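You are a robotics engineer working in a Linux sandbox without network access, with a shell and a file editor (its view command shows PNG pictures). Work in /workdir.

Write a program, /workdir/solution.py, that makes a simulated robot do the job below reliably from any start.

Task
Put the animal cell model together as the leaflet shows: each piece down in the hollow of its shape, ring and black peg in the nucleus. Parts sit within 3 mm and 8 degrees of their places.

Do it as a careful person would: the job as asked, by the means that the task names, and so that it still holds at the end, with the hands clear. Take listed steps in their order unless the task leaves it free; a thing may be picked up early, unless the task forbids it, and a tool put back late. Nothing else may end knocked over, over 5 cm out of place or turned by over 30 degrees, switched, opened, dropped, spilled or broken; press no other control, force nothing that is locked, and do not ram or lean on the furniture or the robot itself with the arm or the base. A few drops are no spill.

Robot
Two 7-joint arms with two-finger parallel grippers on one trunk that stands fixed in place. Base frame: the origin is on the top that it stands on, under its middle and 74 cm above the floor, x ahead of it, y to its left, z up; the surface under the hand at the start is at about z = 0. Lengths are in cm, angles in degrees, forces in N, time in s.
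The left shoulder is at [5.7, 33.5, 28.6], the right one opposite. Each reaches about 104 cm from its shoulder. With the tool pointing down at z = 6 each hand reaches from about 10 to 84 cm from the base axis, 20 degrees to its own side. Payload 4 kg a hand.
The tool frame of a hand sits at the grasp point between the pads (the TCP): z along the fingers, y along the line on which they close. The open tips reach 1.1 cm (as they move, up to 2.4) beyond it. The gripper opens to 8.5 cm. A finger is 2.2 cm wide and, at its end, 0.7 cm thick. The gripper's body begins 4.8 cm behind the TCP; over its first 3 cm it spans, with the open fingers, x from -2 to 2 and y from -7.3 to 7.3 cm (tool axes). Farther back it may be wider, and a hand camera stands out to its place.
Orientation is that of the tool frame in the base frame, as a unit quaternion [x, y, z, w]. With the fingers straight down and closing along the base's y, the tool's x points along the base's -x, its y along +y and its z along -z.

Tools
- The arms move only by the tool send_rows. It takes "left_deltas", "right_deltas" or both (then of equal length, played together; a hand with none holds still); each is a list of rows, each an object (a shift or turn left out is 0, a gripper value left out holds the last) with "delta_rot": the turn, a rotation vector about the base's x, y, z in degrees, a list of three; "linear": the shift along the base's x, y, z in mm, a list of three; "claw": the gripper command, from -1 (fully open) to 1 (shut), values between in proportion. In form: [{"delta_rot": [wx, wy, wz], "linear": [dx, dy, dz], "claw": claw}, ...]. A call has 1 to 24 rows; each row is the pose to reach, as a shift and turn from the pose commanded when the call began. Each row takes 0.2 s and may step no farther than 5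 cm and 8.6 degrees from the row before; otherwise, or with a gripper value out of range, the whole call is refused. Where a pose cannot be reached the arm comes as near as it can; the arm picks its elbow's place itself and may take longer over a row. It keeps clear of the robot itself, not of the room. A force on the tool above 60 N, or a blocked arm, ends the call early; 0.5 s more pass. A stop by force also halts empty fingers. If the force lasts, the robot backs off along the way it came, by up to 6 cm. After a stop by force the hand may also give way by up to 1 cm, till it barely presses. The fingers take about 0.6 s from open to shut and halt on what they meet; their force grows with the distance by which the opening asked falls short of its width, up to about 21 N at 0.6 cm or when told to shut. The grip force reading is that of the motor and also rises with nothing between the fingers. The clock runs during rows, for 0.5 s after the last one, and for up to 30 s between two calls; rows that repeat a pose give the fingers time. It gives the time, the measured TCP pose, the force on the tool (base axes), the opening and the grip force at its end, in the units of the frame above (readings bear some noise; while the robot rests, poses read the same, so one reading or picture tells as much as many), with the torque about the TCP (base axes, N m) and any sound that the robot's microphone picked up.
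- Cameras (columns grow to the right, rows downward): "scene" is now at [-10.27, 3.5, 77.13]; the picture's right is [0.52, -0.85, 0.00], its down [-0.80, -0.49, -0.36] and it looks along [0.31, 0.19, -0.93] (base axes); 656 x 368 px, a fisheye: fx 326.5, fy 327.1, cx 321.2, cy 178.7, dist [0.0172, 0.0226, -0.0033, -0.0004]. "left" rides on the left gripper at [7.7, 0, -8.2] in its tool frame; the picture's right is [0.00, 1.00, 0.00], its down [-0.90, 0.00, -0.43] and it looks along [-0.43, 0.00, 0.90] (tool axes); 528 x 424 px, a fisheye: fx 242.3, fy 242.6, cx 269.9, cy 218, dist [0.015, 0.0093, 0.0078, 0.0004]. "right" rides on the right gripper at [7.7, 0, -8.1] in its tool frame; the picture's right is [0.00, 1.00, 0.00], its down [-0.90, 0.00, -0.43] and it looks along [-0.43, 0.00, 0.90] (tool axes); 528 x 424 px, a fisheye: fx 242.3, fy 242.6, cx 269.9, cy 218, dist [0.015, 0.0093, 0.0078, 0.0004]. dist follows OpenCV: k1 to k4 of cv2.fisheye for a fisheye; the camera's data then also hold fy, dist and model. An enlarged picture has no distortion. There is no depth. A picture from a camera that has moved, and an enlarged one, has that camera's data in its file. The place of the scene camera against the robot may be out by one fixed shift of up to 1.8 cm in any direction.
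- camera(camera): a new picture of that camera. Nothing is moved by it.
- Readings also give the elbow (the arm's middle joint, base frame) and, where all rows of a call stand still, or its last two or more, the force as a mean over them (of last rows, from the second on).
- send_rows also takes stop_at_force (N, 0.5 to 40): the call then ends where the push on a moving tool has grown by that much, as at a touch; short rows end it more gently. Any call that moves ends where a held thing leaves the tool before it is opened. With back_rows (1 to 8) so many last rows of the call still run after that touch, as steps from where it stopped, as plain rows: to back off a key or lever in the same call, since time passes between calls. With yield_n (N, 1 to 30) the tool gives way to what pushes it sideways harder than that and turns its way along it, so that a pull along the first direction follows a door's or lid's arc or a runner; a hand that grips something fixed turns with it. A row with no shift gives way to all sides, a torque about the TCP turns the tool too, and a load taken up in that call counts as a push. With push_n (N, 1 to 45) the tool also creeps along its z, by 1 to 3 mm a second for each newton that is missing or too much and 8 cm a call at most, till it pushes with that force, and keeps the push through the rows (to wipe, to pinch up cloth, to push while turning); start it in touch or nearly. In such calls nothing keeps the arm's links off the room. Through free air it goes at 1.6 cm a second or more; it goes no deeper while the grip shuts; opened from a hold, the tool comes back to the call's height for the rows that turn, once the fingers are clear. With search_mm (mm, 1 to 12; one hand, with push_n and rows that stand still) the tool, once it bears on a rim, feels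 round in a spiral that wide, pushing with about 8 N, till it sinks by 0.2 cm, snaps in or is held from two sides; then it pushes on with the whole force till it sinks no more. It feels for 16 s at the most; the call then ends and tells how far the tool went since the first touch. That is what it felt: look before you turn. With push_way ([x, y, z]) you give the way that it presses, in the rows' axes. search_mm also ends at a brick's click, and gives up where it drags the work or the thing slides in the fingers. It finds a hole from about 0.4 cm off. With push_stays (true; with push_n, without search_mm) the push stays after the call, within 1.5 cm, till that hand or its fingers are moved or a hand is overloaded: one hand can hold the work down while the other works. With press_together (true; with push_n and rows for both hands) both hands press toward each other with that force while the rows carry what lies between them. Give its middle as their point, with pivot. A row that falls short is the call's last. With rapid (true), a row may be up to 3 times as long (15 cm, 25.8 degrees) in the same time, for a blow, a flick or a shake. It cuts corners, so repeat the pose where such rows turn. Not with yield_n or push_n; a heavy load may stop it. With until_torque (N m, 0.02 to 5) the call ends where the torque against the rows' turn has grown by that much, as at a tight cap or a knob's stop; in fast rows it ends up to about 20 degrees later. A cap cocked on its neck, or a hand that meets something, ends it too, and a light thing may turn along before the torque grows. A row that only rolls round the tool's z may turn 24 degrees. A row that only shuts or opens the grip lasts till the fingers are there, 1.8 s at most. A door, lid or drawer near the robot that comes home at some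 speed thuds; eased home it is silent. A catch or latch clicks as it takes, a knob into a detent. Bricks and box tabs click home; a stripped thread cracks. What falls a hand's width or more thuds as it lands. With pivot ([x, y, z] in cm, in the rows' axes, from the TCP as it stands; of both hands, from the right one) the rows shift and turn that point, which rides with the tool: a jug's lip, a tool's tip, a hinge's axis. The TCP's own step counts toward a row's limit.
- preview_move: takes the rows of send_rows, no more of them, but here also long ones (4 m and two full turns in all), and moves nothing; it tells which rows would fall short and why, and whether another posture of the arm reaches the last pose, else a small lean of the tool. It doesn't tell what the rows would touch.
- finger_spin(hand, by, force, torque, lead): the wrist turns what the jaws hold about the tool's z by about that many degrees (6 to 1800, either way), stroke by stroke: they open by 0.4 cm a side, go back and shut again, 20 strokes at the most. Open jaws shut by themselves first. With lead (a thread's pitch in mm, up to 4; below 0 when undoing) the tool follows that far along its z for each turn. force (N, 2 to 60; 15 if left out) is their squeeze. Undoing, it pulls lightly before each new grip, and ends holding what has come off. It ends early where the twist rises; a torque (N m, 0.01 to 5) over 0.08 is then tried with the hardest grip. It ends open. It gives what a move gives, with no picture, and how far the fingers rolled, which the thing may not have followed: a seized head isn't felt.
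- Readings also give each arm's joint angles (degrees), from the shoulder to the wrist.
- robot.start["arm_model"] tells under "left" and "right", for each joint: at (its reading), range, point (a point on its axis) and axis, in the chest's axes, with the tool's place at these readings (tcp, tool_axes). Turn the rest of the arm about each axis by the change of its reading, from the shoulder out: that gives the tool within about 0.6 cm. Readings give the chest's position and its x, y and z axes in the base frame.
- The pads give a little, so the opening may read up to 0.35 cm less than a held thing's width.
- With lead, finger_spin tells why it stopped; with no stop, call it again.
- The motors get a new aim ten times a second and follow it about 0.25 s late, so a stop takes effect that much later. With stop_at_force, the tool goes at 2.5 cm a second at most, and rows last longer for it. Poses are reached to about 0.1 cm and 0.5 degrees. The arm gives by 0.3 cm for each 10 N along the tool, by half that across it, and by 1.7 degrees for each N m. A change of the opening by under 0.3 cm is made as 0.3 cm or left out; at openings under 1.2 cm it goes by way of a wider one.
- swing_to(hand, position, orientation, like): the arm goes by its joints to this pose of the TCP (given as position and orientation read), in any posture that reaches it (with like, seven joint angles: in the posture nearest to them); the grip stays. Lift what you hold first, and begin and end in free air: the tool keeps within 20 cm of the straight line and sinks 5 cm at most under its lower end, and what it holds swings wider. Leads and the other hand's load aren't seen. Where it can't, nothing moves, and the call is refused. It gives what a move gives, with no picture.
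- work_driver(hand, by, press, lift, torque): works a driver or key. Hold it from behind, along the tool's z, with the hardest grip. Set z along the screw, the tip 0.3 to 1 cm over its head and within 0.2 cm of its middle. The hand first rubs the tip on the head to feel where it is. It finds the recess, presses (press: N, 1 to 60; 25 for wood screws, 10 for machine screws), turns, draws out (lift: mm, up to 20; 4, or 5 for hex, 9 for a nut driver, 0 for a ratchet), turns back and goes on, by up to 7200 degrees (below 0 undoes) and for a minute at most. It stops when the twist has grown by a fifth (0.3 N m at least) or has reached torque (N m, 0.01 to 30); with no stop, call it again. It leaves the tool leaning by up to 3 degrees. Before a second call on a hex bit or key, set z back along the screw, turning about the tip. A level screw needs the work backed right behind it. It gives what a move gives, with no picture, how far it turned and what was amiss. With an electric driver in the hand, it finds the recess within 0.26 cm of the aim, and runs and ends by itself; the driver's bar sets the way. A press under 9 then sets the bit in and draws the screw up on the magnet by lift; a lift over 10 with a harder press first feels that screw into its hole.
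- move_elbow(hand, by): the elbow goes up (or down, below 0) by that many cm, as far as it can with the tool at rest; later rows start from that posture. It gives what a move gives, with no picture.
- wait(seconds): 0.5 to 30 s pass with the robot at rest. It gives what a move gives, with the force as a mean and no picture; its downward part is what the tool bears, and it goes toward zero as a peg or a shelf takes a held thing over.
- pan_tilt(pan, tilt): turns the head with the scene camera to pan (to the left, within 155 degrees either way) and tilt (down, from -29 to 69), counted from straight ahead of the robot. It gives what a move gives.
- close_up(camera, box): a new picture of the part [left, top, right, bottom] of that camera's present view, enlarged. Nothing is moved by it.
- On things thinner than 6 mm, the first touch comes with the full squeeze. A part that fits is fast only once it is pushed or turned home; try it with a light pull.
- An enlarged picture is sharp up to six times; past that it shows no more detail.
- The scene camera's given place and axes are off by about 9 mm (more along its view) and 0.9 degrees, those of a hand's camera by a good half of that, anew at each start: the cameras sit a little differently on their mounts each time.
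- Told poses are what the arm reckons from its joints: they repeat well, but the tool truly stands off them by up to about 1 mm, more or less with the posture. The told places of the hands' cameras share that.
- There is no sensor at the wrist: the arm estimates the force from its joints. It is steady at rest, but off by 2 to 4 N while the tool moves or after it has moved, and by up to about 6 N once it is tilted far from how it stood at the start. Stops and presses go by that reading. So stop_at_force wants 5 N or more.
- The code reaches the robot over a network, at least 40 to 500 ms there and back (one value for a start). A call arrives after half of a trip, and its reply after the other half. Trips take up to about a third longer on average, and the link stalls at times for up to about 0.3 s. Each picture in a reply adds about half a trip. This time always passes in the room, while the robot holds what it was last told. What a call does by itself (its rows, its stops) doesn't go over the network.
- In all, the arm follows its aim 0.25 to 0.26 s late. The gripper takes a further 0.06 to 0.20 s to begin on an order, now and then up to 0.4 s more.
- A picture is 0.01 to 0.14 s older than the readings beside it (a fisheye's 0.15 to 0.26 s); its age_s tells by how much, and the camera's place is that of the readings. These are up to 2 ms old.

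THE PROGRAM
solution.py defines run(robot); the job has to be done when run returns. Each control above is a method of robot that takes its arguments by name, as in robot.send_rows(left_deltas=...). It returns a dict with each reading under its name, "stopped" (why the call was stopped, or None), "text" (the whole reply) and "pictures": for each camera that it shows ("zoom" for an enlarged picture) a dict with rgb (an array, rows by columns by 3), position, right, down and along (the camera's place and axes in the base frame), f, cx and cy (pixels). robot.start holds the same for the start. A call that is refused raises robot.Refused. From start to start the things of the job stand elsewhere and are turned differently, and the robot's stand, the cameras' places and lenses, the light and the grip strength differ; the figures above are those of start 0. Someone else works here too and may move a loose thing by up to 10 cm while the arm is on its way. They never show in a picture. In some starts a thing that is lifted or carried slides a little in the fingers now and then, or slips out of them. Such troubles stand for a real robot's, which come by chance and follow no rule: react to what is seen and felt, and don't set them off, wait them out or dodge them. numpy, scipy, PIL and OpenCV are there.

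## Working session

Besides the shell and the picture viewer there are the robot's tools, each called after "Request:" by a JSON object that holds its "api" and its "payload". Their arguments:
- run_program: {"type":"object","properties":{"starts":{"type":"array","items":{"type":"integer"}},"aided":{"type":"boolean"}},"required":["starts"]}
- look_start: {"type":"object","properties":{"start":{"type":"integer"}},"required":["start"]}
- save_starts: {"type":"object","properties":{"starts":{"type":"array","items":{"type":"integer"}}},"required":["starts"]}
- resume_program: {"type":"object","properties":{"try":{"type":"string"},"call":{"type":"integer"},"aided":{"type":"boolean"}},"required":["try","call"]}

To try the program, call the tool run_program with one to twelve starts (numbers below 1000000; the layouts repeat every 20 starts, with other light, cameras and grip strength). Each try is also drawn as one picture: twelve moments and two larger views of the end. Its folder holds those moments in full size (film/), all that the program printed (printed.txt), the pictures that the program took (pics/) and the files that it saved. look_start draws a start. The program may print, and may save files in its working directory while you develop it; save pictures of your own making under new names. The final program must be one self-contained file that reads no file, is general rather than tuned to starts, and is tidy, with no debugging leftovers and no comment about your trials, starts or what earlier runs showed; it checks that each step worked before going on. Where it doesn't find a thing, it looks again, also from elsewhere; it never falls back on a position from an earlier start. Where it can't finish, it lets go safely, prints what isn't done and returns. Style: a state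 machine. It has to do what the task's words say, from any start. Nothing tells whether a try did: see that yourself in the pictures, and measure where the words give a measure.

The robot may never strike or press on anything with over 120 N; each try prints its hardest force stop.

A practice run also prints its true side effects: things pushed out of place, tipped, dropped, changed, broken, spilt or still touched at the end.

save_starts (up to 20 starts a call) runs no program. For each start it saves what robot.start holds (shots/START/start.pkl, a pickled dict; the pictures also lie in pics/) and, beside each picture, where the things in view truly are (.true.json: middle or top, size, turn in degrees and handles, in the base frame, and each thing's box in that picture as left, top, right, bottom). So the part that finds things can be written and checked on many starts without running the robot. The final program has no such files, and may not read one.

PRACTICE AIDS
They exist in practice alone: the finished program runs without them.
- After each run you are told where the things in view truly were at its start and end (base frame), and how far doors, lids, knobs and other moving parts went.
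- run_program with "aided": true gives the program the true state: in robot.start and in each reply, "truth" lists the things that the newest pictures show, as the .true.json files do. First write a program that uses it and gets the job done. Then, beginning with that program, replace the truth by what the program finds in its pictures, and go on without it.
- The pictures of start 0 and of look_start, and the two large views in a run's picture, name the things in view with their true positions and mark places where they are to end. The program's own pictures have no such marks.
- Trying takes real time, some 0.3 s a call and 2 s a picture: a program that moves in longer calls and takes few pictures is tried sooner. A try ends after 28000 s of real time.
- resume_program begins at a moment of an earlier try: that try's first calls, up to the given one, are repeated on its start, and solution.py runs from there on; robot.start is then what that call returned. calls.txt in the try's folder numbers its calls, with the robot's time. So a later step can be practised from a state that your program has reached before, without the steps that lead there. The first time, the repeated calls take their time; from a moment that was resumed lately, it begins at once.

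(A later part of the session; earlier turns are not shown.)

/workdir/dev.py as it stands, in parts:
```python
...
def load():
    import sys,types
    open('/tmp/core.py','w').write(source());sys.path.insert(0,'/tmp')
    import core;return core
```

```bash
cd /workdir && cat dev.py xlib.py kin0.py fit0.py mont.py t_body.py; cat solution.py | tail -80
```

```text
import glob,os
def source(extra=''):
    return ''.join(open(f).read() for f in sorted(glob.glob('/workdir/src/[a-z]_*.py')))+extra
def load():
    import sys,types
    open('/tmp/core.py','w').write(source());sys.path.insert(0,'/tmp')
    import core;return core
import numpy as np, pickle, time
from scipy.spatial.transform import Rotation as Rot
DOWN=Rot.from_quat([0,1,0,0])
def rz(a): return Rot.from_rotvec([0,0,a],degrees=True)
def ry(a): return Rot.from_rotvec([0,a,0],degrees=True)
def rx(a): return Rot.from_rotvec([a,0,0],degrees=True)
def proj(p,P):
    d=np.asarray(P,float)-p['position']; x=d@p['right'];y=d@p['down'];z=d@p['along']
    if p.get('model')=='fisheye':
        r=np.hypot(x,y);th=np.arctan2(r,z);k=p['dist'];t2=th*th
        td=th*(1+t2*(k[0]+t2*(k[1]+t2*(k[2]+t2*k[3]))));s=td/np.maximum(r,1e-9)
        return np.stack([p['cx']+p['f']*x*s,p['cy']+p['fy']*y*s],-1)
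    return np.stack([p['cx']+p['f']*x/z,p['cy']+p['f']*y/z],-1)
class X:
    def __init__(s,robot):
        s.robot=robot; s.r=robot.start; s.pics={}; s.intr={c:dict(p) for c,p in robot.start['pictures'].items()}
    def pose(s,h): return np.array(s.r[h+'_position']),Rot.from_quat(s.r[h+'_orientation'])
    def move(s,h,p,R=None,claw=None,settle=True,**kw):
        for it in range(5):
            p0,R0=s.pose(h); R=R0 if R is None else R
            d=np.array(p)-p0; w=(R*R0.inv()).as_rotvec(degrees=True)
            n=int(max(np.linalg.norm(d)/4,np.linalg.norm(w)/8))+1
            rows=[{'linear':list(d*10*(i+1)/n),'delta_rot':list(w*(i+1)/n)} for i in range(min(n,24))]
            if claw is not None:
                for r in rows:r['claw']=claw
            s.r=s.robot.send_rows(**{h+'_deltas':rows},**kw)
            if s.r['stopped']: print('stopped',s.r['stopped']); break
            if n<=24:break
        if settle: s.r=s.robot.wait(seconds=0.6)
        p1,R1=s.pose(h)
        print('move',h,np.round(p,1),'err',np.round(p1-p,2),np.round((R1*R.inv()).as_rotvec(degrees=True),2),s.r[h+'_joint angles'])
        return s.r
    def cam(s,h):
        p,R=s.pose(h);M=R.as_matrix();c=dict(s.intr[h])
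        c['position']=p+M@[7.7,0,-8.15];c['right']=M@[0,1,0];c['down']=M@[-.9028,0,-.43];c['along']=M@[-.43,0,.9028]
        return c
    def aim(s,h,P,dist,yaw,lean):
        R=rz(yaw)*ry(25.5-lean)*DOWN;M=R.as_matrix()
        return s.move(h,np.array(P)-dist*(M@[-.43,0,.9028])-M@[7.7,0,-8.15],R)
    def zoom(s,name,h,P,half):
        c=s.cam(h);u,v=proj(c,P);w=max(half/np.linalg.norm(np.array(P)-c['position'])*c['f'],20)
        r=s.robot.close_up(camera=h,box=[int(max(0,u-w)),int(max(0,v-w)),int(min(528,u+w)),int(min(424,v+w))])
        p=r['pictures']['zoom'];p['tool']=s.pose(h);p['hand']=h;p['keys']=list(r.keys());s.pics[name]=p;return p
    def save(s,n='explore.pkl'):
        for p in s.pics.values():
            if 'tool' in p and isinstance(p['tool'][1],Rot):p['tool']=(p['tool'][0],p['tool'][1].as_matrix())
        pickle.dump(s.pics,open(n,'wb'))
import pickle,numpy as np,re,json
from scipy.spatial.transform import Rotation as Rot
from xlib import *
st=pickle.load(open('shots/1/start.pkl','rb'))
class Arm:
    def __init__(s,m,chest):
        s.at=np.radians(m['at']);s.pt=np.array(m['point'])+chest;s.ax=np.array(m['axis']);s.ax/=np.linalg.norm(s.ax,axis=1)[:,None]
        s.tcp=np.array(m['tcp'])+chest;s.R=Rot.from_matrix(np.array(m['tool_axes']).T).as_matrix()
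    def fk(s,q):
        R=np.eye(3);t=np.zeros(3);P=[];A=[]
        Q=Rot.from_rotvec(s.ax*(q-s.at)[:,None]).as_matrix()
        for i in range(7):
            P.append(R@s.pt[i]+t);A.append(R@s.ax[i]);t=t+R@(s.pt[i]-Q[i]@s.pt[i]);R=R@Q[i]
        return R@s.tcp+t,R@s.R,np.array(P),np.array(A)
    def go(s,q,p1,R1,W=np.ones(7),n=40):
        p0,R0,_,_=s.fk(q);w=Rot.from_matrix(R1@R0.T).as_rotvec()
        for k in range(1,n+1):
            pt=p0+(p1-p0)*k/n;Rt=Rot.from_rotvec(w*k/n).as_matrix()@R0
            for _ in range(2):
                p,R,P,A=s.fk(q);J=np.vstack([np.cross(A,p-P).T/100,A.T])
                e=np.r_[(pt-p)/100,Rot.from_matrix(Rt@R.T).as_rotvec()]
                q=q+W*(J.T@np.linalg.solve((J*W)@J.T+1e-6*np.eye(6),e))
        return q
for h in('left','right'):
    A=Arm(st['arm_model'][h],np.array(st['chest position']));q=np.radians(st[h+'_joint angles'])
    for l in open('runs/004_start1/printed.txt').read().split('\n')[:42]:
        if l.startswith('move '+h):
            q1=np.radians(json.loads(l[l.rindex('['):]));p,R,_,_=A.fk(q1)
            print(h,np.degrees(q1).round(0),(np.degrees(A.go(q,p,R)-q1)).round(1));q=q1
import sys;sys.path.insert(0,'/workdir/src')
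from a_geom import *
import pickle
from mont import *
from xlib import proj
H,C,Z=pickle.load(open('geo1.pkl','rb'))
SM=[(2.35,-1.38),(2.32,-1.1),(2.21,-.9),(1.72,-.27),(1.65,-.06),(1.7,.14),(2.23,.93),(2.33,1.18),(2.34,1.42),(2.22,1.73),(2.0,1.93),(1.71,2.02),(1.46,2.0),(1.26,1.9),(1.08,1.73),(.7,1.19),(.46,1.0),(.2,.93),(-.5,1.1),(-1.65,1.09),(-1.98,1.0),(-2.24,.78),(-2.35,.4),(-2.26,.04),(-2.03,-.2),(-1.7,-.31),(-.59,-.32),(.01,-.53),(.22,-.69),(1.12,-1.77),(1.38,-1.96),(1.71,-2.02),(2.0,-1.94),(2.24,-1.7)]
GO=mirrored([(0,-1.47),(.4,-1.5),(.97,-1.62),(1.2,-1.57),(1.35,-1.46),(1.55,-1.13),(1.82,-.89),(2.02,-.58),(2.3,-.34),(2.52,-.01),(2.79,.24),(2.89,.5),(2.83,.76),(2.68,.92),(2.07,1.24),(1.55,1.41),(.92,1.55),(.35,1.62)])
CE=[(-1.3,-1.3),(1.3,-1.3),(1.5,-1.1),(1.5,1.1),(1.3,1.3),(.4,1.3),(.2,1.1),(.2,0),(-1.3,0),(-1.5,-.2),(-1.5,-1.1)]
S={'model nucleus':Prism(oval(2.8,2.8,64),2.4,.15,(2.19,1.0)),'rough reticulum':Prism(bent_bar(5.6,54.9,1.1),2.6,.2),'smooth reticulum':Prism(SM,2.6,.2),'golgi body':Prism(GO,2.6,.2),
'model mitochondrion':Prism(bent_bar(3.6,21.3,.95),2.6,.2),'model lysosome':Prism(oval(1.05,1.05,32),2.6,.4),'model peroxisome':Prism(oval(1.25,1.25,6),2.6,.2),'model vacuole':Prism(oval(1.875,1.25),2.6,.2),
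'model centrosome':Prism(CE,2.6,.2),'chromatin ring':Prism(oval(2,2),1.9,.12,(.99,1.9)),'model nucleolus':Prism(oval(.8,.8,32),3.2,.12)}
def fit(s,T,cs,Ls=(.4,.25,.12,.08,.05,.04),creases_from=2):
    for it,L in enumerate(Ls):
        A=[];b=[];W=[]
        for c in cs:
            idx,sil=s.edges_from(apply(inverse(T),c['position']),it>=creases_from);Pw=apply(T,s.points[idx]);u=proj(c,Pw)
            t=unit(proj(c,Pw+.01*s.tangents[idx]@T[:3,:3].T)-u);n=t[:,::-1]*(1,-1);sc=c['f']/((T[:3,3]-c['position'])@c['along'])
            st=np.arange(-int(L*sc)-2,int(L*sc)+3);q=u[:,None,None]+n[:,None,None]*st[None,:,None,None]+t[:,None,None]*np.arange(-3,4)[None,None,:,None]
            q=q.reshape(len(u),-1,2).astype(np.float32);v=cv2.remap(np.log(c['rgb'].astype(np.float32)+15),q[...,0],q[...,1],cv2.INTER_LINEAR).reshape(len(u),len(st),7,3).mean(2)
            d=ndimage.gaussian_filter1d(v,1.2,axis=1,order=1);g=np.linalg.norm(d-d.mean(2,keepdims=True)*(.8 if it<2 else .4),axis=2);k=g[:,1:-1].argmax(1)+1;i=np.arange(len(u))
            off=st[k]+np.clip(.5*(g[i,k-1]-g[i,k+1])/(g[i,k-1]-2*g[i,k]+g[i,k+1]-1e-9),-.5,.5)
            J=np.stack([((proj(c,apply(nudged(T,e*1e-4),s.points[idx]))-u)*n).sum(1)/1e-4 for e in np.eye(6)],1)
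            A.append(J/sc);b.append(off/sc);W.append(np.minimum(g[i,k]/.02,1))
        A=np.vstack(A);b=np.concatenate(b);W=np.concatenate(W);x=np.zeros(6)
        for _ in range(8):
            w=W/(1+((b-A@x)/(L/3))**2);x=np.linalg.solve((A.T*w)@A+np.diag([.01]*3+[.3]*3),(A.T*w)@b)
        T=nudged(T,x)
    r=b-A@x
    return T,np.mean(W*np.exp(-(r/.02)**2))
def draw(s,T,c):
    im=c['rgb'].copy();idx,sil=s.edges_from(apply(inverse(T),c['position']))
    for p,q in zip(proj(c,apply(T,s.points[idx])),sil): cv2.circle(im,tuple((p*16).astype(int)),20,(0,255,0) if q else (255,255,0),-1,cv2.LINE_AA,4)
    return im
if __name__=='__main__':
  ims=[]
  for i in range(14):
    cs=[C[f'p{i}_{k}'] for k in range(3)];t=cs[0]['truth'];s=S[t['name']]
    if t['tilt']:continue
    best=None
    for a in (range(0,360,15) if 'smooth' in t['name'] else range(0,360,90)):
        T=flat_pose(*t['centre'],t['yaw']+a);T=T@make_pose(position=np.r_[-(s.outline.points.max(0)+s.outline.points.min(0))/2,0])
        r=fit(s,T,cs)+(a,)
        if best is None or r[1]>best[1]:best=r
    T=best[0];cc=apply(T,np.r_[(s.outline.points.max(0)+s.outline.points.min(0))/2,0])
    print(t['name'],best[2],round(best[1],2),(cc-t['centre']).round(2),round(wrapped(yaw_of(T)-t['yaw']),1),round(lean_of(T),1))
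    if i not in (5,8): ims.append(draw(s,T,cs[2]))
  mont(ims,4,'v/a.png',(400,400))
import numpy as np,cv2
from PIL import Image
def mont(ims,cols,fn,size=None,labels=None):
    out=[]
    for i,im in enumerate(ims):
        im=np.ascontiguousarray(im)
        if im.ndim==2: im=np.dstack([im]*3)
        if size: im=cv2.resize(im,size,interpolation=cv2.INTER_AREA)
        else: im=im.copy()
        if labels: cv2.putText(im,str(labels[i]),(3,14),0,.45,(255,255,0),1)
        out.append(im)
    while len(out)%cols: out.append(out[0]*0)
    Image.fromarray(np.vstack([np.hstack(out[i:i+cols]) for i in range(0,len(out),cols)])).save(fn)
import dev,time;t=time.time();c=dev.load();print('import',time.time()-t);from core import *
import pickle;from mont import *
P=pickle.load(open('runs/004_start1/explore.pkl','rb'))
for h in('left','right'):
    S=[]
    for k in (0,1,2,5,6):
        p=P[f'body_{h}_{k}'];v=View(p,np.eye(4),make_pose(p['tool'][1],p['tool'][0]),8.5);t=time.time()
        T=search_body(v);t1=time.time();T2,q,n=refine_body([v],T,free=range(6),reaches=(.7,.5,.3,.15,.1));print(h,k,T[:2,3],yaw_of(T),T2[:3,3].round(2),round(yaw_of(T2),2),round(lean_of(T2),2),round(q,2),n,round(t1-t,2),round(time.time()-t1,2));S.append((v,T2))
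    t=time.time();F,B,e=calibrate(S);print(difference(F,np.eye(4)).round(4),B[:3,3].round(2),yaw_of(B),e,time.time()-t)
    for k in P:
        if k.startswith('tile_'+h+'_7'):
            p=P[k];v=View(p,F,make_pose(p['tool'][1],p['tool'][0]),8.5);T,q,n=refine_body([v],B);print(k,difference(T,B)[[0,1,5]].round(3),round(q,2),n)
    for grp in('body_','tile_'):
      a=[];b=[]
      for k in P:
        if k.startswith(grp+h):
            p=P[k];v=View(p,F,make_pose(p['tool'][1],p['tool'][0]),8.5);T,q,n=refine_body([v],B)
            m,nn,px,_=body_edges(v,T,.1);w=apply(inverse(T),v.on_level(px,T[2,3]+3.3));rim=abs(BODY.plate.distance(m))<.1
            a+=list(BODY.plate.distance(w[rim]));b+=list(BODY.from_hollows(w[~rim]))
      print(grp,np.mean(a).round(3),np.std(a).round(3),np.mean(b).round(3),np.std(b).round(3))
import numpy as np, pickle, time
from scipy.spatial.transform import Rotation as Rot
DOWN=Rot.from_quat([0,1,0,0])
def rz(a): return Rot.from_rotvec([0,0,a],degrees=True)
def ry(a): return Rot.from_rotvec([0,a,0],degrees=True)
def rx(a): return Rot.from_rotvec([a,0,0],degrees=True)
def proj(p,P):
    d=np.asarray(P,float)-p['position']; x=d@p['right'];y=d@p['down'];z=d@p['along']
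    if p.get('model')=='fisheye':
        r=np.hypot(x,y);th=np.arctan2(r,z);k=p['dist'];t2=th*th
        td=th*(1+t2*(k[0]+t2*(k[1]+t2*(k[2]+t2*k[3]))));s=td/np.maximum(r,1e-9)
        return np.stack([p['cx']+p['f']*x*s,p['cy']+p['fy']*y*s],-1)
    return np.stack([p['cx']+p['f']*x/z,p['cy']+p['f']*y/z],-1)
class X:
    def __init__(s,robot):
        s.robot=robot; s.r=robot.start; s.pics={}; s.intr={c:dict(p) for c,p in robot.start['pictures'].items()}
    def pose(s,h): return np.array(s.r[h+'_position']),Rot.from_quat(s.r[h+'_orientation'])
    def move(s,h,p,R=None,claw=None,settle=True,**kw):
        for it in range(5):
            p0,R0=s.pose(h); R=R0 if R is None else R
            d=np.array(p)-p0; w=(R*R0.inv()).as_rotvec(degrees=True)
            n=int(max(np.linalg.norm(d)/4,np.linalg.norm(w)/8))+1
            rows=[{'linear':list(d*10*(i+1)/n),'delta_rot':list(w*(i+1)/n)} for i in range(min(n,24))]
            if claw is not None:
                for r in rows:r['claw']=claw
            s.r=s.robot.send_rows(**{h+'_deltas':rows},**kw)
            if s.r['stopped']: print('stopped',s.r['stopped']); break
            if n<=24:break
        if settle: s.r=s.robot.wait(seconds=0.6)
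        p1,R1=s.pose(h)
        print('move',h,np.round(p,1),'err',np.round(p1-p,2),np.round((R1*R.inv()).as_rotvec(degrees=True),2),s.r[h+'_joint angles'])
        return s.r
    def cam(s,h):
        p,R=s.pose(h);M=R.as_matrix();c=dict(s.intr[h])
        c['position']=p+M@[7.7,0,-8.15];c['right']=M@[0,1,0];c['down']=M@[-.9028,0,-.43];c['along']=M@[-.43,0,.9028]
        return c
    def aim(s,h,P,dist,yaw,lean):
        R=rz(yaw)*ry(25.5-lean)*DOWN;M=R.as_matrix()
        return s.move(h,np.array(P)-dist*(M@[-.43,0,.9028])-M@[7.7,0,-8.15],R)
    def zoom(s,name,h,P,half):
        c=s.cam(h);u,v=proj(c,P);w=max(half/np.linalg.norm(np.array(P)-c['position'])*c['f'],20)
        r=s.robot.close_up(camera=h,box=[int(max(0,u-w)),int(max(0,v-w)),int(min(528,u+w)),int(min(424,v+w))])
        p=r['pictures']['zoom'];p['tool']=s.pose(h);p['hand']=h;p['keys']=list(r.keys());s.pics[name]=p;return p
    def save(s,n='explore.pkl'):
        for p in s.pics.values():
            if 'tool' in p and isinstance(p['tool'][1],Rot):p['tool']=(p['tool'][0],p['tool'][1].as_matrix())
        pickle.dump(s.pics,open(n,'wb'))
def reach(w): return 1.1-4.4+np.sqrt(5.75**2-(w/2-.56)**2)
def run(robot):
    x=X(robot);t0=time.time()
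    def show(h,tag):
        r=x.r;print(tag,r['clock'],r['stopped'],r[h+'_position'],'F',r[h+'_force'],'w',r[h+'_grip_width'],r[h+'_grip_force'],[k for k in r if k not in robot.start and 'allow' not in k])
    def grip(h,w):
        x.r=robot.send_rows(**{h+'_deltas':[{'claw':1-2*w/8.5}]});show(h,f'grip {w}')
    def down(h,d,step,F=6):
        n=min(24,int(np.ceil(d/step)));x.r=robot.send_rows(**{h+'_deltas':[{'linear':[0,0,-10*d*(i+1)/n]} for i in range(n)]},stop_at_force=F);show(h,'down')
    r=robot.preview_move(left_deltas=[{'linear':[-250,100,-200]},{'linear':[-250,100,-100]},{'linear':[-100,0,0],'delta_rot':[0,0,-150]}]);print(r['text'],list(r))
    r=robot.preview_move(left_deltas=[{'linear':[-100,0,0],'delta_rot':[0,0,200]},{'linear':[-100,0,0],'delta_rot':[0,0,300]}]);print(r['text'],list(r))
    r=robot.preview_move(left_deltas=[{'linear':[-380,-180,-200],'delta_rot':[0,0,30]}]);print(r['text'],list(r))
    x.move('right',[35,-35,25],rz(-30)*DOWN)
    B=np.array([28.74,7.43]);Rb=rz(27).as_matrix()[:2,:2];bw=lambda p:B+Rb@np.array(p)
    h='left';R=rz(40)*DOWN
    grip(h,0)
    for name,p,z in(('table',[36,21],0),('board',[36,37],.6),('top',bw([1.5,-2.8]),3.3),('hollow',bw([-1.71,.57]),2.3)):
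        x.move(h,[*p,10],R);x.move(h,[*p,z+2.43+.6],R);down(h,1.2,.05);x.r=robot.wait(seconds=.5);show(h,name);x.move(h,[*p,10],R,settle=False)
    for name,p,z0,w,yaw,tip,q,qyaw,zf in(('nuc',[36.07,45.81],.6,5.6,70,1.0,bw([-1.712,.569]),40,2.3),('peg',[29.84,33.23],.6,1.6,70,1.6,bw([10.735,-3.558]),40,2.3),('vac',[21.94,49.39],.6,2.5,154,1.1,bw([-8.69,-5.781]),27-34.7+180,2.3)):
        grip(h,w+1.8)
        x.move(h,[*p,12],rz(yaw)*DOWN);x.zoom(name+'_0',h,[*p,2],6)
        x.move(h,[*p,z0+tip+reach(w)],None);grip(h,0)
        tp,tR=x.pose(h);x.zoom(name+'_1',h,tp+tR.apply([0,0,2.2]),4.5)
        x.move(h,[*p,12]);x.move(h,[*q,3.3+1.2+tip+reach(w)],rz(qyaw)*DOWN);show(h,'hover')
        tp,tR=x.pose(h);x.zoom(name+'_2',h,tp+tR.apply([0,0,2.8]),4.5)
        down(h,2.6,.11);x.zoom(name+'_3',h,[*q,3.5],4.5)
        grip(h,w+.8);x.move(h,[*q,12]);x.zoom(name+'_4',h,[*q,3.5],4.5)
    x.r=robot.move_elbow(hand='left',by=20);print(x.r['text'])
    x.move('left',[35,15,14],rz(90)*DOWN);grip('left',3)
    x.move('right',[38,-14,17],rx(60)*rz(-90)*DOWN);x.zoom('g1','right',[35,15,20],17)
    x.move('left',[35,15,14],rz(180)*DOWN);x.zoom('g2','right',[35,15,20],17);x.pics['g2']['other']=[np.array(x.r['left_position']),x.pose('left')[1].as_matrix()]
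    grip('left',8.5);x.zoom('g3','right',[35,15,20],17)
    x.save();print('real',time.time()-t0)
```

View /workdir/start0/pics/000_scene.png

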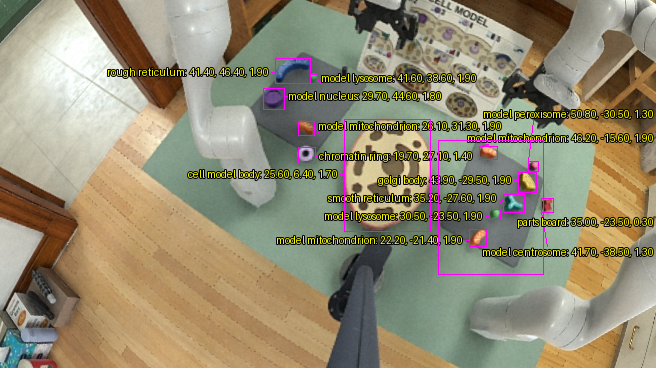

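View /workdir/start0/pics/000_left.png

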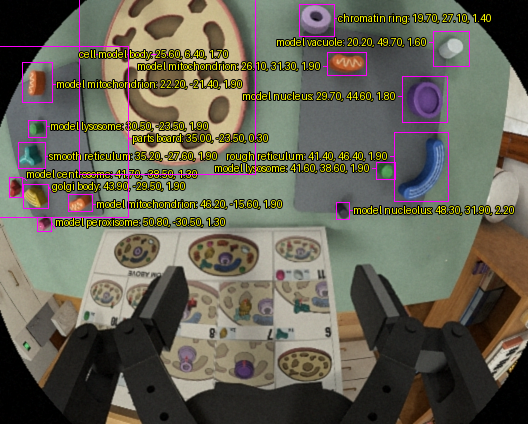

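```bash
cd /workdir && head -c 9000 tab.txt; python3 -c "
import pickle
s=pickle.load(open('shots/1/start.pkl','rb'))
print([k for k in s]); print(s['arm_model']['left']); print({k:v for k,v in s['pictures']['left'].items() if k!='rgb'})
"; cat runs/005_start1/printed.txt | head -12; tail -5 runs/005_start1/printed.txt
```

```text
== start 0 16
  cell model body      [25.6, 6.4, 1.7]     [30.0, 21.6, 3.3]  yaw  -168 tilt   0 z [0.0, 3.3] 
  chromatin ring       [19.7, 27.1, 1.4]    [4.0, 4.0, 1.9]    yaw   145 tilt  14 z [-0.2, 3.0] 
  golgi body           [43.9, -29.5, 1.9]   [5.8, 3.3, 2.6]    yaw  -120 tilt   0 z [0.6, 3.2] 
  model centrosome     [41.7, -38.5, 1.3]   [3.0, 2.6, 2.6]    yaw    41 tilt  90 z [0.0, 2.6] 
  model lysosome       [30.5, -23.5, 1.9]   [2.1, 2.1, 2.6]    yaw   -90 tilt   0 z [0.6, 3.2] 
  model lysosome       [41.6, 38.6, 1.9]    [2.1, 2.1, 2.6]    yaw   100 tilt   0 z [0.6, 3.2] 
  model mitochondrion  [22.2, -21.4, 1.9]   [4.5, 2.1, 2.6]    yaw   -16 tilt   0 z [0.6, 3.2] 
  model mitochondrion  [26.1, 31.3, 1.9]    [4.5, 2.1, 2.6]    yaw   -89 tilt   0 z [0.6, 3.2] 
  model mitochondrion  [46.2, -15.6, 1.9]   [4.5, 2.1, 2.6]    yaw   -78 tilt   0 z [0.6, 3.2] 
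  model nucleolus      [48.3, 31.9, 2.2]    [1.6, 1.6, 3.2]    yaw     0 tilt   0 z [0.6, 3.8] 
  model nucleus        [29.7, 44.6, 1.8]    [5.6, 5.6, 2.4]    yaw   115 tilt   0 z [0.6, 3.0] 
  model peroxisome     [50.8, -30.5, 1.3]   [2.5, 2.2, 2.6]    yaw     9 tilt   0 z [0.0, 2.6] 
  model vacuole        [20.2, 49.7, 1.6]    [3.8, 2.5, 2.6]    yaw   118 tilt  16 z [-0.2, 3.4] 
  parts board          [35.0, -23.5, 0.3]   [24.0, 29.0, 0.6]  yaw   -90 tilt   0 z [0.0, 0.6] 
  rough reticulum      [41.4, 46.4, 1.9]    [11.4, 4.6, 2.6]   yaw   -28 tilt   0 z [0.6, 3.2] 
  smooth reticulum     [35.2, -27.6, 1.9]   [5.1, 3.9, 2.6]    yaw    87 tilt   0 z [0.6, 3.2] 
== start 1 16
  cell model body      [28.7, 7.5, 1.7]     [30.0, 21.6, 3.3]  yaw    27 tilt   0 z [0.0, 3.3] 
  chromatin ring       [23.1, 32.7, 1.6]    [4.0, 4.0, 1.9]    yaw    46 tilt   0 z [0.6, 2.5] 
  golgi body           [43.4, -33.4, 1.9]   [5.8, 3.3, 2.6]    yaw  -123 tilt   0 z [0.6, 3.2] 
  leaflet              [62.5, 7.0, 13.3]    [42.0, 19.3, 26.5] yaw   -90 tilt   0 z [0.0, 26.5] 
  model centrosome     [22.1, -31.0, 1.9]   [3.0, 2.6, 2.6]    yaw  -114 tilt   0 z [0.6, 3.2] 
  model lysosome       [23.0, 43.8, 1.9]    [2.1, 2.1, 2.6]    yaw   123 tilt   0 z [0.6, 3.2] 
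  model lysosome       [50.6, -33.5, 1.3]   [2.1, 2.1, 2.6]    yaw   -44 tilt   0 z [0.0, 2.6] 
  model mitochondrion  [18.2, -13.8, 1.1]   [4.5, 2.1, 2.6]    yaw   -71 tilt  90 z [0.0, 2.1] 
  model mitochondrion  [43.2, 38.6, 1.9]    [4.5, 2.1, 2.6]    yaw   155 tilt   0 z [0.6, 3.2] 
  model mitochondrion  [45.2, -23.5, 1.9]   [4.5, 2.1, 2.6]    yaw   -33 tilt   0 z [0.6, 3.2] 
  model nucleolus      [29.8, 33.3, 2.2]    [1.6, 1.6, 3.2]    yaw   -71 tilt   0 z [0.6, 3.8] 
  model nucleus        [36.0, 45.9, 1.8]    [5.6, 5.6, 2.4]    yaw     4 tilt   0 z [0.6, 3.0] 
  model peroxisome     [31.0, -33.1, 1.9]   [2.5, 2.2, 2.6]    yaw  -178 tilt   0 z [0.6, 3.2] 
  model vacuole        [21.9, 49.4, 1.9]    [3.8, 2.5, 2.6]    yaw   154 tilt   0 z [0.6, 3.2] 
  rough reticulum      [47.8, 49.2, 1.9]    [11.4, 4.6, 2.6]   yaw   -33 tilt   0 z [0.6, 3.2] 
  smooth reticulum     [33.9, -25.7, 1.9]   [5.1, 3.9, 2.6]    yaw   132 tilt   0 z [0.6, 3.2] 
== start 2 16
  cell model body      [35.0, 7.0, 1.7]     [30.0, 21.6, 3.3]  yaw   -90 tilt   0 z [0.0, 3.3] 
  chromatin ring       [36.9, 31.4, 1.6]    [4.0, 4.0, 1.9]    yaw  -155 tilt   0 z [0.6, 2.5] 
  golgi body           [45.4, -33.2, 1.9]   [5.8, 3.3, 2.6]    yaw    51 tilt   0 z [0.6, 3.2] 
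  model centrosome     [21.2, -13.6, 1.9]   [3.0, 2.6, 2.6]    yaw    65 tilt   0 z [0.6, 3.2] 
  model lysosome       [28.7, 37.4, 1.9]    [2.1, 2.1, 2.6]    yaw    39 tilt   0 z [0.6, 3.2] 
  model lysosome       [30.7, -23.0, 1.9]   [2.1, 2.1, 2.6]    yaw   -90 tilt   0 z [0.6, 3.2] 
  model mitochondrion  [19.1, 44.3, 1.3]    [4.5, 2.1, 2.6]    yaw    95 tilt   0 z [0.0, 2.6] 
  model mitochondrion  [20.0, -32.0, 1.7]   [4.5, 2.1, 2.6]    yaw     7 tilt  12 z [0.0, 3.5] 
  model mitochondrion  [34.5, -13.0, 1.9]   [4.5, 2.1, 2.6]    yaw    77 tilt   0 z [0.6, 3.2] 
  model nucleolus      [35.4, 38.0, 2.2]    [1.6, 1.6, 3.2]    yaw    55 tilt   0 z [0.6, 3.8] 
  model nucleus        [34.3, 44.5, 1.8]    [5.6, 5.6, 2.4]    yaw   175 tilt   0 z [0.6, 3.0] 
  model peroxisome     [31.8, -33.2, 1.9]   [2.5, 2.2, 2.6]    yaw  -126 tilt   0 z [0.6, 3.2] 
  model vacuole        [19.8, 25.1, 1.3]    [3.8, 2.5, 2.6]    yaw   168 tilt   0 z [0.0, 2.6] 
  parts board          [35.2, -23.0, 0.3]   [24.0, 29.0, 0.6]  yaw   -90 tilt   0 z [0.0, 0.6] 
  rough reticulum      [44.9, 37.5, 1.9]    [11.4, 4.6, 2.6]   yaw   -83 tilt   0 z [0.6, 3.2] 
  smooth reticulum     [48.4, -13.5, 1.9]   [5.1, 3.9, 2.6]    yaw   -12 tilt   0 z [0.6, 3.2] 
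== start 3 16
  cell model body      [29.0, 8.4, 1.7]     [30.0, 21.6, 3.3]  yaw    21 tilt   0 z [0.0, 3.3] 
  chromatin ring       [35.8, 43.0, 1.6]    [4.0, 4.0, 1.9]    yaw  -106 tilt   0 z [0.6, 2.5] 
  golgi body           [44.7, -34.3, 1.9]   [5.8, 3.3, 2.6]    yaw    58 tilt   0 z [0.6, 3.2] 
  model centrosome     [28.5, -13.1, 1.9]   [3.0, 2.6, 2.6]    yaw  -150 tilt   0 z [0.6, 3.2] 
  model lysosome       [22.2, 31.5, 1.9]    [2.1, 2.1, 2.6]    yaw  -113 tilt   0 z [0.6, 3.2] 
  model lysosome       [30.6, -20.6, 1.9]   [2.1, 2.1, 2.6]    yaw   -96 tilt   0 z [0.6, 3.2] 
  model mitochondrion  [23.1, -26.9, 1.9]   [4.5, 2.1, 2.6]    yaw  -151 tilt   0 z [0.6, 3.2] 
  model mitochondrion  [29.1, 50.6, 1.7]    [4.5, 2.1, 2.6]    yaw    98 tilt  11 z [0.0, 3.4] 
  model mitochondrion  [42.3, -27.1, 1.9]   [4.5, 2.1, 2.6]    yaw    55 tilt   0 z [0.6, 3.2] 
  model nucleolus      [37.0, 50.8, 1.6]    [1.6, 1.6, 3.2]    yaw     2 tilt   0 z [0.0, 3.2] 
  model nucleus        [31.0, 30.0, 1.8]    [5.6, 5.6, 2.4]    yaw  -104 tilt   0 z [0.6, 3.0] 
  model peroxisome     [36.9, -33.5, 1.9]   [2.5, 2.2, 2.6]    yaw  -100 tilt   0 z [0.6, 3.2] 
  model vacuole        [26.2, 42.2, 1.9]    [3.8, 2.5, 2.6]    yaw   -85 tilt   0 z [0.6, 3.2] 
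  parts board          [35.0, -23.5, 0.3]   [24.0, 29.0, 0.6]  yaw   -90 tilt   0 z [0.0, 0.6] 
  rough reticulum      [46.0, 34.1, 1.9]    [11.4, 4.6, 2.6]   yaw  -156 tilt   0 z [0.6, 3.2] 
  smooth reticulum     [51.4, -21.5, 1.5]   [5.1, 3.9, 2.6]    yaw  -156 tilt  14 z [-0.5, 3.5] 
== start 4 16
  cell model body      [27.5, -2.8, 1.7]    [30.0, 21.6, 3.3]  yaw   163 tilt   0 z [0.0, 3.3] 
  chromatin ring       [20.8, 37.0, 1.4]    [4.0, 4.0, 1.9]    yaw   -39 tilt  13 z [-0.2, 2.9] 
  golgi body           [44.8, -39.5, 1.9]   [5.8, 3.3, 2.6]    yaw   -54 tilt   0 z [0.6, 3.2] 
  leaflet              [62.5, -3.0, 13.3]   [42.0, 19.3, 26.5] yaw   -90 tilt   0 z [0.0, 26.5] 
  model centrosome     [23.7, -41.2, 1.9]   [3.0, 2.6, 2.6]    yaw   140 tilt   0 z [0.6, 3.2] 
  model lysosome       [30.8, -32.1, 1.9]   [2.1, 2.1, 2.6]    yaw   -96 tilt   0 z [0.6, 3.2] 
  model lysosome       [44.1, 30.4, 1.9]    [2.1, 2.1, 2.6]    yaw   103 tilt   0 z [0.6, 3.2] 
  model mitochondrion  [38.6, -32.6, 1.9]   [4.5, 2.1, 2.6]    yaw   -92 tilt   0 z [0.6, 3.2] 
  model mitochondrion  [40.2, 37.0, 1.9]    [4.5, 2.1, 2.6]    yaw   104 tilt   0 z [0.6, 3.2] 
  model mitochondrion  [41.1, -46.8, 1.5]   [4.5, 2.1, 2.6]    yaw   158 tilt  16 z [-0.1, 3.2] 
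  model nucleolus      [44.1, 16.2, 2.2]    [1.6, 1.6, 3.2]    yaw   -28 tilt   0 z [0.6, 3.8] 
  model nucleus        [23.6, 27.9, 1.8]    [5.6, 5.6, 2.4]    yaw  -134 tilt   0 z [0.6, 3.0] 
  model peroxisome     [38.4, -40.3, 1.9]   [2.5, 2.2, 2.6]    yaw  -113 tilt   0 z [0.6, 3.2] 
  model vacuole        [27.7, 19.8, 1.9]    [3.8, 2.5, 2.6]    yaw    55 tilt   0 z [0.6, 3.2] 
  rough reticulum      [46.9, 39.6, 1.9]    [11.4, 4.6, 2.6]   yaw  -108 tilt   8 z [-0.1, 3.8] 
  smooth reticulum     [48.2, -31.6, 1.9]   [5.1, 3.9, 2.6]    yaw  -113 tilt   0 z [0.6, 3.2] 
== start 5 16
  cell model body      [34.1, 0.9, 1.7]     [30.0, 21.6, 3.3]  yaw    92 tilt   0 z [0.0, 3.3] 
  chromatin ring       [23.3, 27.0, 1.6]    [4.0, 4.0, 1.9]    yaw   123 tilt   0 z [0.6, 2.5] 
  golgi body           [46.2, -35.2, 1.9]   [5.8, 3.3, 2.6]    yaw  -124 tilt   0 z [0.6, 3.2] 
  leaflet              [62.5, 3.5, 13.3]    [42.0, 19.3, 26.5] yaw   -90 tilt   0 z [0.0, 26.5] 
  model centrosome     [18.5, -30.9, 0.8]   [3.0, 2.6, 2.6]    yaw    99 tilt  90 z [-1.2, 2.7] 
  model lysosome       [30.5, -28.5, 1.9]   [2.1, 2.1, 2.6]    yaw   -89 tilt   0 z [0.6, 3.2] 
  model lysosome       [38.2, 44.1, 1.9]    [2.1, 2.1, 2.6]    yaw   -55 tilt   0 z [0.6, 3.2] 
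  model mitochondrion  [22.2, 35.2, 1.9]    [4.5, 2.1, 2.6]    yaw   -94 tilt   0 z [0.6, 3.2] 
  model mitochondrion  [28.6, -38.2, 1.9]   [4.5, 2.1, 2.6]    yaw  -145 tilt   0 z [0.6, 3.2] 
  model mitochondrion  [39.1, -27.3, 1.9]   [4.5, 2.1, 2.6]    yaw   -33 tilt   0 z [0.6, 3.2] 
  model nucleolus      [37.1, 20.0, 0.8]    [1.6, 1.6, 3.2]    yaw   179 tilt  90 z [-0.4, 1.9] 
  model nucleus        [32.2, 30.4, 1.8]    [5.6, 5.6, 2.4]    yaw   -90 tilt   0 z [0.6, 3.0] 
  model peroxisome     [39.2, -38.9, 1.9]   [2.5, 2.2, 2.6]    yaw    37 ['stopped', 'text', 'clock', 'left_position', 'left_orientation', 'left_force', 'left_wrist_torque', 'left_grip_width', 'left_grip_force', 'left_joint angles', 'left_elbow', 'right_position', 'right_orientation', 'right_force', 'right_wrist_torque', 'right_grip_width', 'right_grip_force', 'right_joint angles', 'right_elbow', 'chest position', 'chest axes', 'head pan, tilt', 'pictures', 'arm_model']
{'at': [-24.48, 25.09, -48.21, 93.79, 19.58, 69.89, 152.3], 'range': [[-175.0, 175.0], [-126.0, 126.0], [-175.0, 175.0], [2.0, 145.0], [-175.0, 175.0], [-117.0, 117.0], [-175.0, 175.0]], 'point': [[6.0, 33.0, -12.83], [5.78, 33.49, 0.0], [13.63, 37.77, 19.06], [21.53, 40.9, 38.31], [38.64, 31.18, 31.39], [47.43, 26.51, 27.77], [47.44, 26.46, 11.02]], 'axis': [[0.0, 0.0, -1.0], [-0.4144, 0.9101, 0.0], [0.3859, 0.1757, 0.9057], [0.3384, 0.8863, -0.3161], [0.8309, -0.4391, -0.3418], [0.4668, 0.8843, -0.0013], [0.0013, -0.0021, -1.0]], 'slides': [False, False, False, False, False, False, False], 'tcp': [47.46, 26.43, -3.18], 'tool_axes': [[-1.0, 0.0023, -0.0013], [0.0023, 1.0, -0.0021], [0.0013, -0.0021, -1.0]]}
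{'position': array([39.78, 26.51, 33.37]), 'right': array([ 0.0024,  1.    , -0.0026]), 'down': array([ 0.9016, -0.0011,  0.4324]), 'along': array([ 0.4324, -0.0034, -0.9016]), 'f': 242.3, 'cx': 269.9, 'cy': 218.0, 'fy': 242.6, 'dist': array([0.015 , 0.0093, 0.0078, 0.0004]), 'model': 'fisheye', 'age_s': 0.223}
left hand would fall short: row 1, 2, 3 (row 1: joint 4 at its end (1 is at the shoulder); short by 5.9 cm and 0.0 degrees; another posture of the arm reaches the last pose) ['stopped', 'text', 'left hand would fall short', 'pictures']
every row is in reach ['stopped', 'text', 'every row is in reach', 'pictures']
every row is in reach ['stopped', 'text', 'every row is in reach', 'pictures']
move right [ 35 -35  25] err [ 0.02  0.02 -0.03] [-0.14 -0.08 -0.16] [-28.9, 2.6, -25.8, 115.5, 1.5, 62.0, 152.2]
grip 0 5.9 None [47.47, 26.42, 25.39] F [-0.1, -0.2, 0.0] w 0.0 27.2 ['left_mean force', 'right_mean force']
move left [36 21 10] err [-0.01  0.01  0.04] [0.   0.   0.13] [-2.7, 25.6, -31.7, 125.3, 23.5, 34.8, 93.8]
move left [36. 21.  3.] err [-0.04 -0.02 -0.01] [0.   0.   0.13] [6.3, 35.0, -20.7, 129.0, 34.1, 21.2, 84.2]
down 15.6 stopped in row 17 (left hand): the force on the tool changed by as much as was asked; the commanded pose now lies on the row's line, as far along as the tool got [35.97, 21.02, 2.38] F [1.6, -0.8, -1.0] w 0.0 27.1 ['stopped in row 17 (left hand)']
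table 16.8 None [35.96, 21.02, 2.38] F [1.4, -0.9, -1.2] w 0.0 27.5 ['left_mean force', 'right_mean force']
move left [36 21 10] err [ 0.05  0.03 -0.01] [ 0.08 -0.22 -0.27] [-3.5, 26.0, -32.9, 125.3, 24.8, 35.0, 92.9]
move left [36 37 10] err [ 0.   -0.08  0.03] [-0.11 -0.04  0.13] [-34.9, 24.4, -34.8, 128.7, 25.1, 33.4, 121.0]
move left [36.  37.   3.6] err [-0.02  0.02 -0.03] [-0.08  0.22 -0.38] [-25.1, 33.3, -22.8, 132.3, 36.9, 20.5, 110.9]
    return self._answer()
           ~~~~~~~~~~~~^^
Refused: 582 is not a number from 0 to 528
```

```bash
cd /workdir && grep close_up runs/004_start1/calls.txt | head -30 | cut -c1-150; python3 -c "
import pickle,numpy as np
P=pickle.load(open('runs/004_start1/explore.pkl','rb'))
for k in list(P)[:30]:
    p=P[k];print(k,p['rgb'].shape,round(p['f'],1),round(p['cx'],1),round(p['cy'],1),p.get('age_s'))
print([k for k in P if 'leaf' in k])
"; grep -h leaflet tab.txt; grep -h "parts board" tab.txt | sort | uniq -c
```

```text
7 8.7 s close_up
8 8.9 s close_up
9 9.2 s close_up
10 9.4 s close_up
11 9.6 s close_up
14 14.2 s close_up
15 14.4 s close_up
16 14.6 s close_up
17 14.8 s close_up
18 15.1 s close_up
19 15.3 s close_up
20 15.5 s close_up
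23 20.1 s close_up
26 23.2 s close_up
27 23.4 s close_up
28 23.6 s close_up
29 23.8 s close_up
30 24.0 s close_up
31 24.2 s close_up
32 24.4 s close_up
35 27.7 s close_up
38 31.6 s close_up
41 35.5 s close_up
44 38.8 s close_up
47 42.0 s close_up
48 42.3 s close_up
49 42.5 s close_up
50 42.7 s close_up
51 42.9 s close_up
52 43.1 s close_up
leaf0 (656, 656, 3) 1132.1 332.6 334.4 0.204
leaf1 (656, 656, 3) 2062.2 586.8 484.5 0.204
leaf2 (656, 656, 3) 2065.1 84.7 484.7 0.178
leaf3 (656, 656, 3) 2065.1 586.6 173.3 0.188
leaf4 (656, 656, 3) 2065.1 84.7 173.8 0.199
body_left_0 (528, 528, 3) 536.0 266.4 263.8 0.223
tile_left_0_0 (528, 528, 3) 1213.6 597.9 439.6 0.21
tile_left_0_1 (528, 528, 3) 1220.8 209.7 628.5 0.22
tile_left_0_2 (528, 528, 3) 1217.9 327.8 -100.6 0.22
tile_left_0_3 (528, 528, 3) 1217.9 -61.1 87.7 0.207
tile_left_0_4 (528, 528, 3) 1255.2 468.9 162.8 0.228
tile_left_0_5 (528, 528, 3) 1256.7 68.5 364.5 0.215
body_left_1 (528, 528, 3) 490.6 266.4 265.1 0.222
body_left_2 (528, 528, 3) 394.5 262.4 266.2 0.217
tile_left_2_0 (528, 528, 3) 946.6 438.5 -62.6 0.217
tile_left_2_1 (528, 528, 3) 936.2 624.3 325.8 0.208
tile_left_2_2 (528, 528, 3) 944.9 -102.5 210.5 0.205
tile_left_2_3 (528, 528, 3) 938.8 84.5 597.5 0.205
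tile_left_2_4 (528, 528, 3) 982.0 160.1 67.1 0.225
tile_left_2_5 (528, 528, 3) 980.1 366.6 469.2 0.226
body_left_3 (528, 528, 3) 433.4 268.7 261.3 0.211
body_left_4 (528, 528, 3) 536.8 264.9 263.8 0.23
body_left_5 (528, 528, 3) 419.6 267.3 268.9 0.226
body_left_6 (528, 528, 3) 418.4 263.6 265.1 0.212
body_left_7 (528, 528, 3) 347.6 266.0 263.8 0.207
tile_left_7_0 (528, 528, 3) 850.0 597.9 441.1 0.227
tile_left_7_1 (528, 528, 3) 860.7 209.0 627.6 0.204
tile_left_7_2 (528, 528, 3) 850.0 325.8 -98.8 0.215
tile_left_7_3 (528, 528, 3) 846.4 -63.5 85.6 0.205
tile_left_7_4 (528, 528, 3) 891.4 469.0 159.3 0.225
['leaf0', 'leaf1', 'leaf2', 'leaf3', 'leaf4']
  leaflet              [62.5, 7.0, 13.3]    [42.0, 19.3, 26.5] yaw   -90 tilt   0 z [0.0, 26.5] 
  leaflet              [62.5, -3.0, 13.3]   [42.0, 19.3, 26.5] yaw   -90 tilt   0 z [0.0, 26.5] 
  leaflet              [62.5, 3.5, 13.3]    [42.0, 19.3, 26.5] yaw   -90 tilt   0 z [0.0, 26.5] 
  leaflet              [62.5, 7.0, 13.3]    [42.0, 19.3, 26.5] yaw   -90 tilt   0 z [0.0, 26.5] 
  leaflet              [61.7, 4.1, 13.3]    [42.0, 19.3, 26.5] yaw   -88 tilt   0 z [0.0, 26.5] 
  leaflet              [57.5, -3.0, 13.3]   [42.0, 19.3, 26.5] yaw   -90 tilt   0 z [0.0, 26.5] 
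  leaflet              [56.7, 5.7, 13.3]    [42.0, 19.3, 26.5] yaw   -92 tilt   0 z [0.0, 26.5] 
  leaflet              [56.7, -1.7, 13.3]   [42.0, 19.3, 26.5] yaw   -93 tilt   0 z [0.0, 26.5] 
  leaflet              [57.5, -3.0, 13.3]   [42.0, 19.3, 26.5] yaw   -90 tilt   0 z [0.0, 26.5] 
  leaflet              [61.7, 13.4, 13.3]   [42.0, 19.3, 26.5] yaw   -90 tilt   0 z [0.0, 26.5] 
  leaflet              [57.5, 2.0, 13.3]    [42.0, 19.3, 26.5] yaw   -90 tilt   0 z [0.0, 26.5] 
  leaflet              [56.8, 8.2, 13.3]    [42.0, 19.3, 26.5] yaw   -89 tilt   0 z [0.0, 26.5] 
  leaflet              [57.4, 1.2, 13.3]    [42.0, 19.3, 26.5] yaw   -89 tilt   0 z [0.0, 26.5] 
      1   parts board          [29.2, -19.0, 0.3]   [24.0, 29.0, 0.6]  yaw   -92 tilt   0 z [0.0, 0.6] 
      1   parts board          [30.0, -13.5, 0.3]   [24.0, 29.0, 0.6]  yaw   -90 tilt   0 z [0.0, 0.6] 
      1   parts board          [35.0, -18.5, 0.3]   [24.0, 29.0, 0.6]  yaw   -90 tilt   0 z [0.0, 0.6] 
      3   parts board          [35.0, -23.5, 0.3]   [24.0, 29.0, 0.6]  yaw   -90 tilt   0 z [0.0, 0.6] 
      1   parts board          [35.2, -23.0, 0.3]   [24.0, 29.0, 0.6]  yaw   -90 tilt   0 z [0.0, 0.6] 
```

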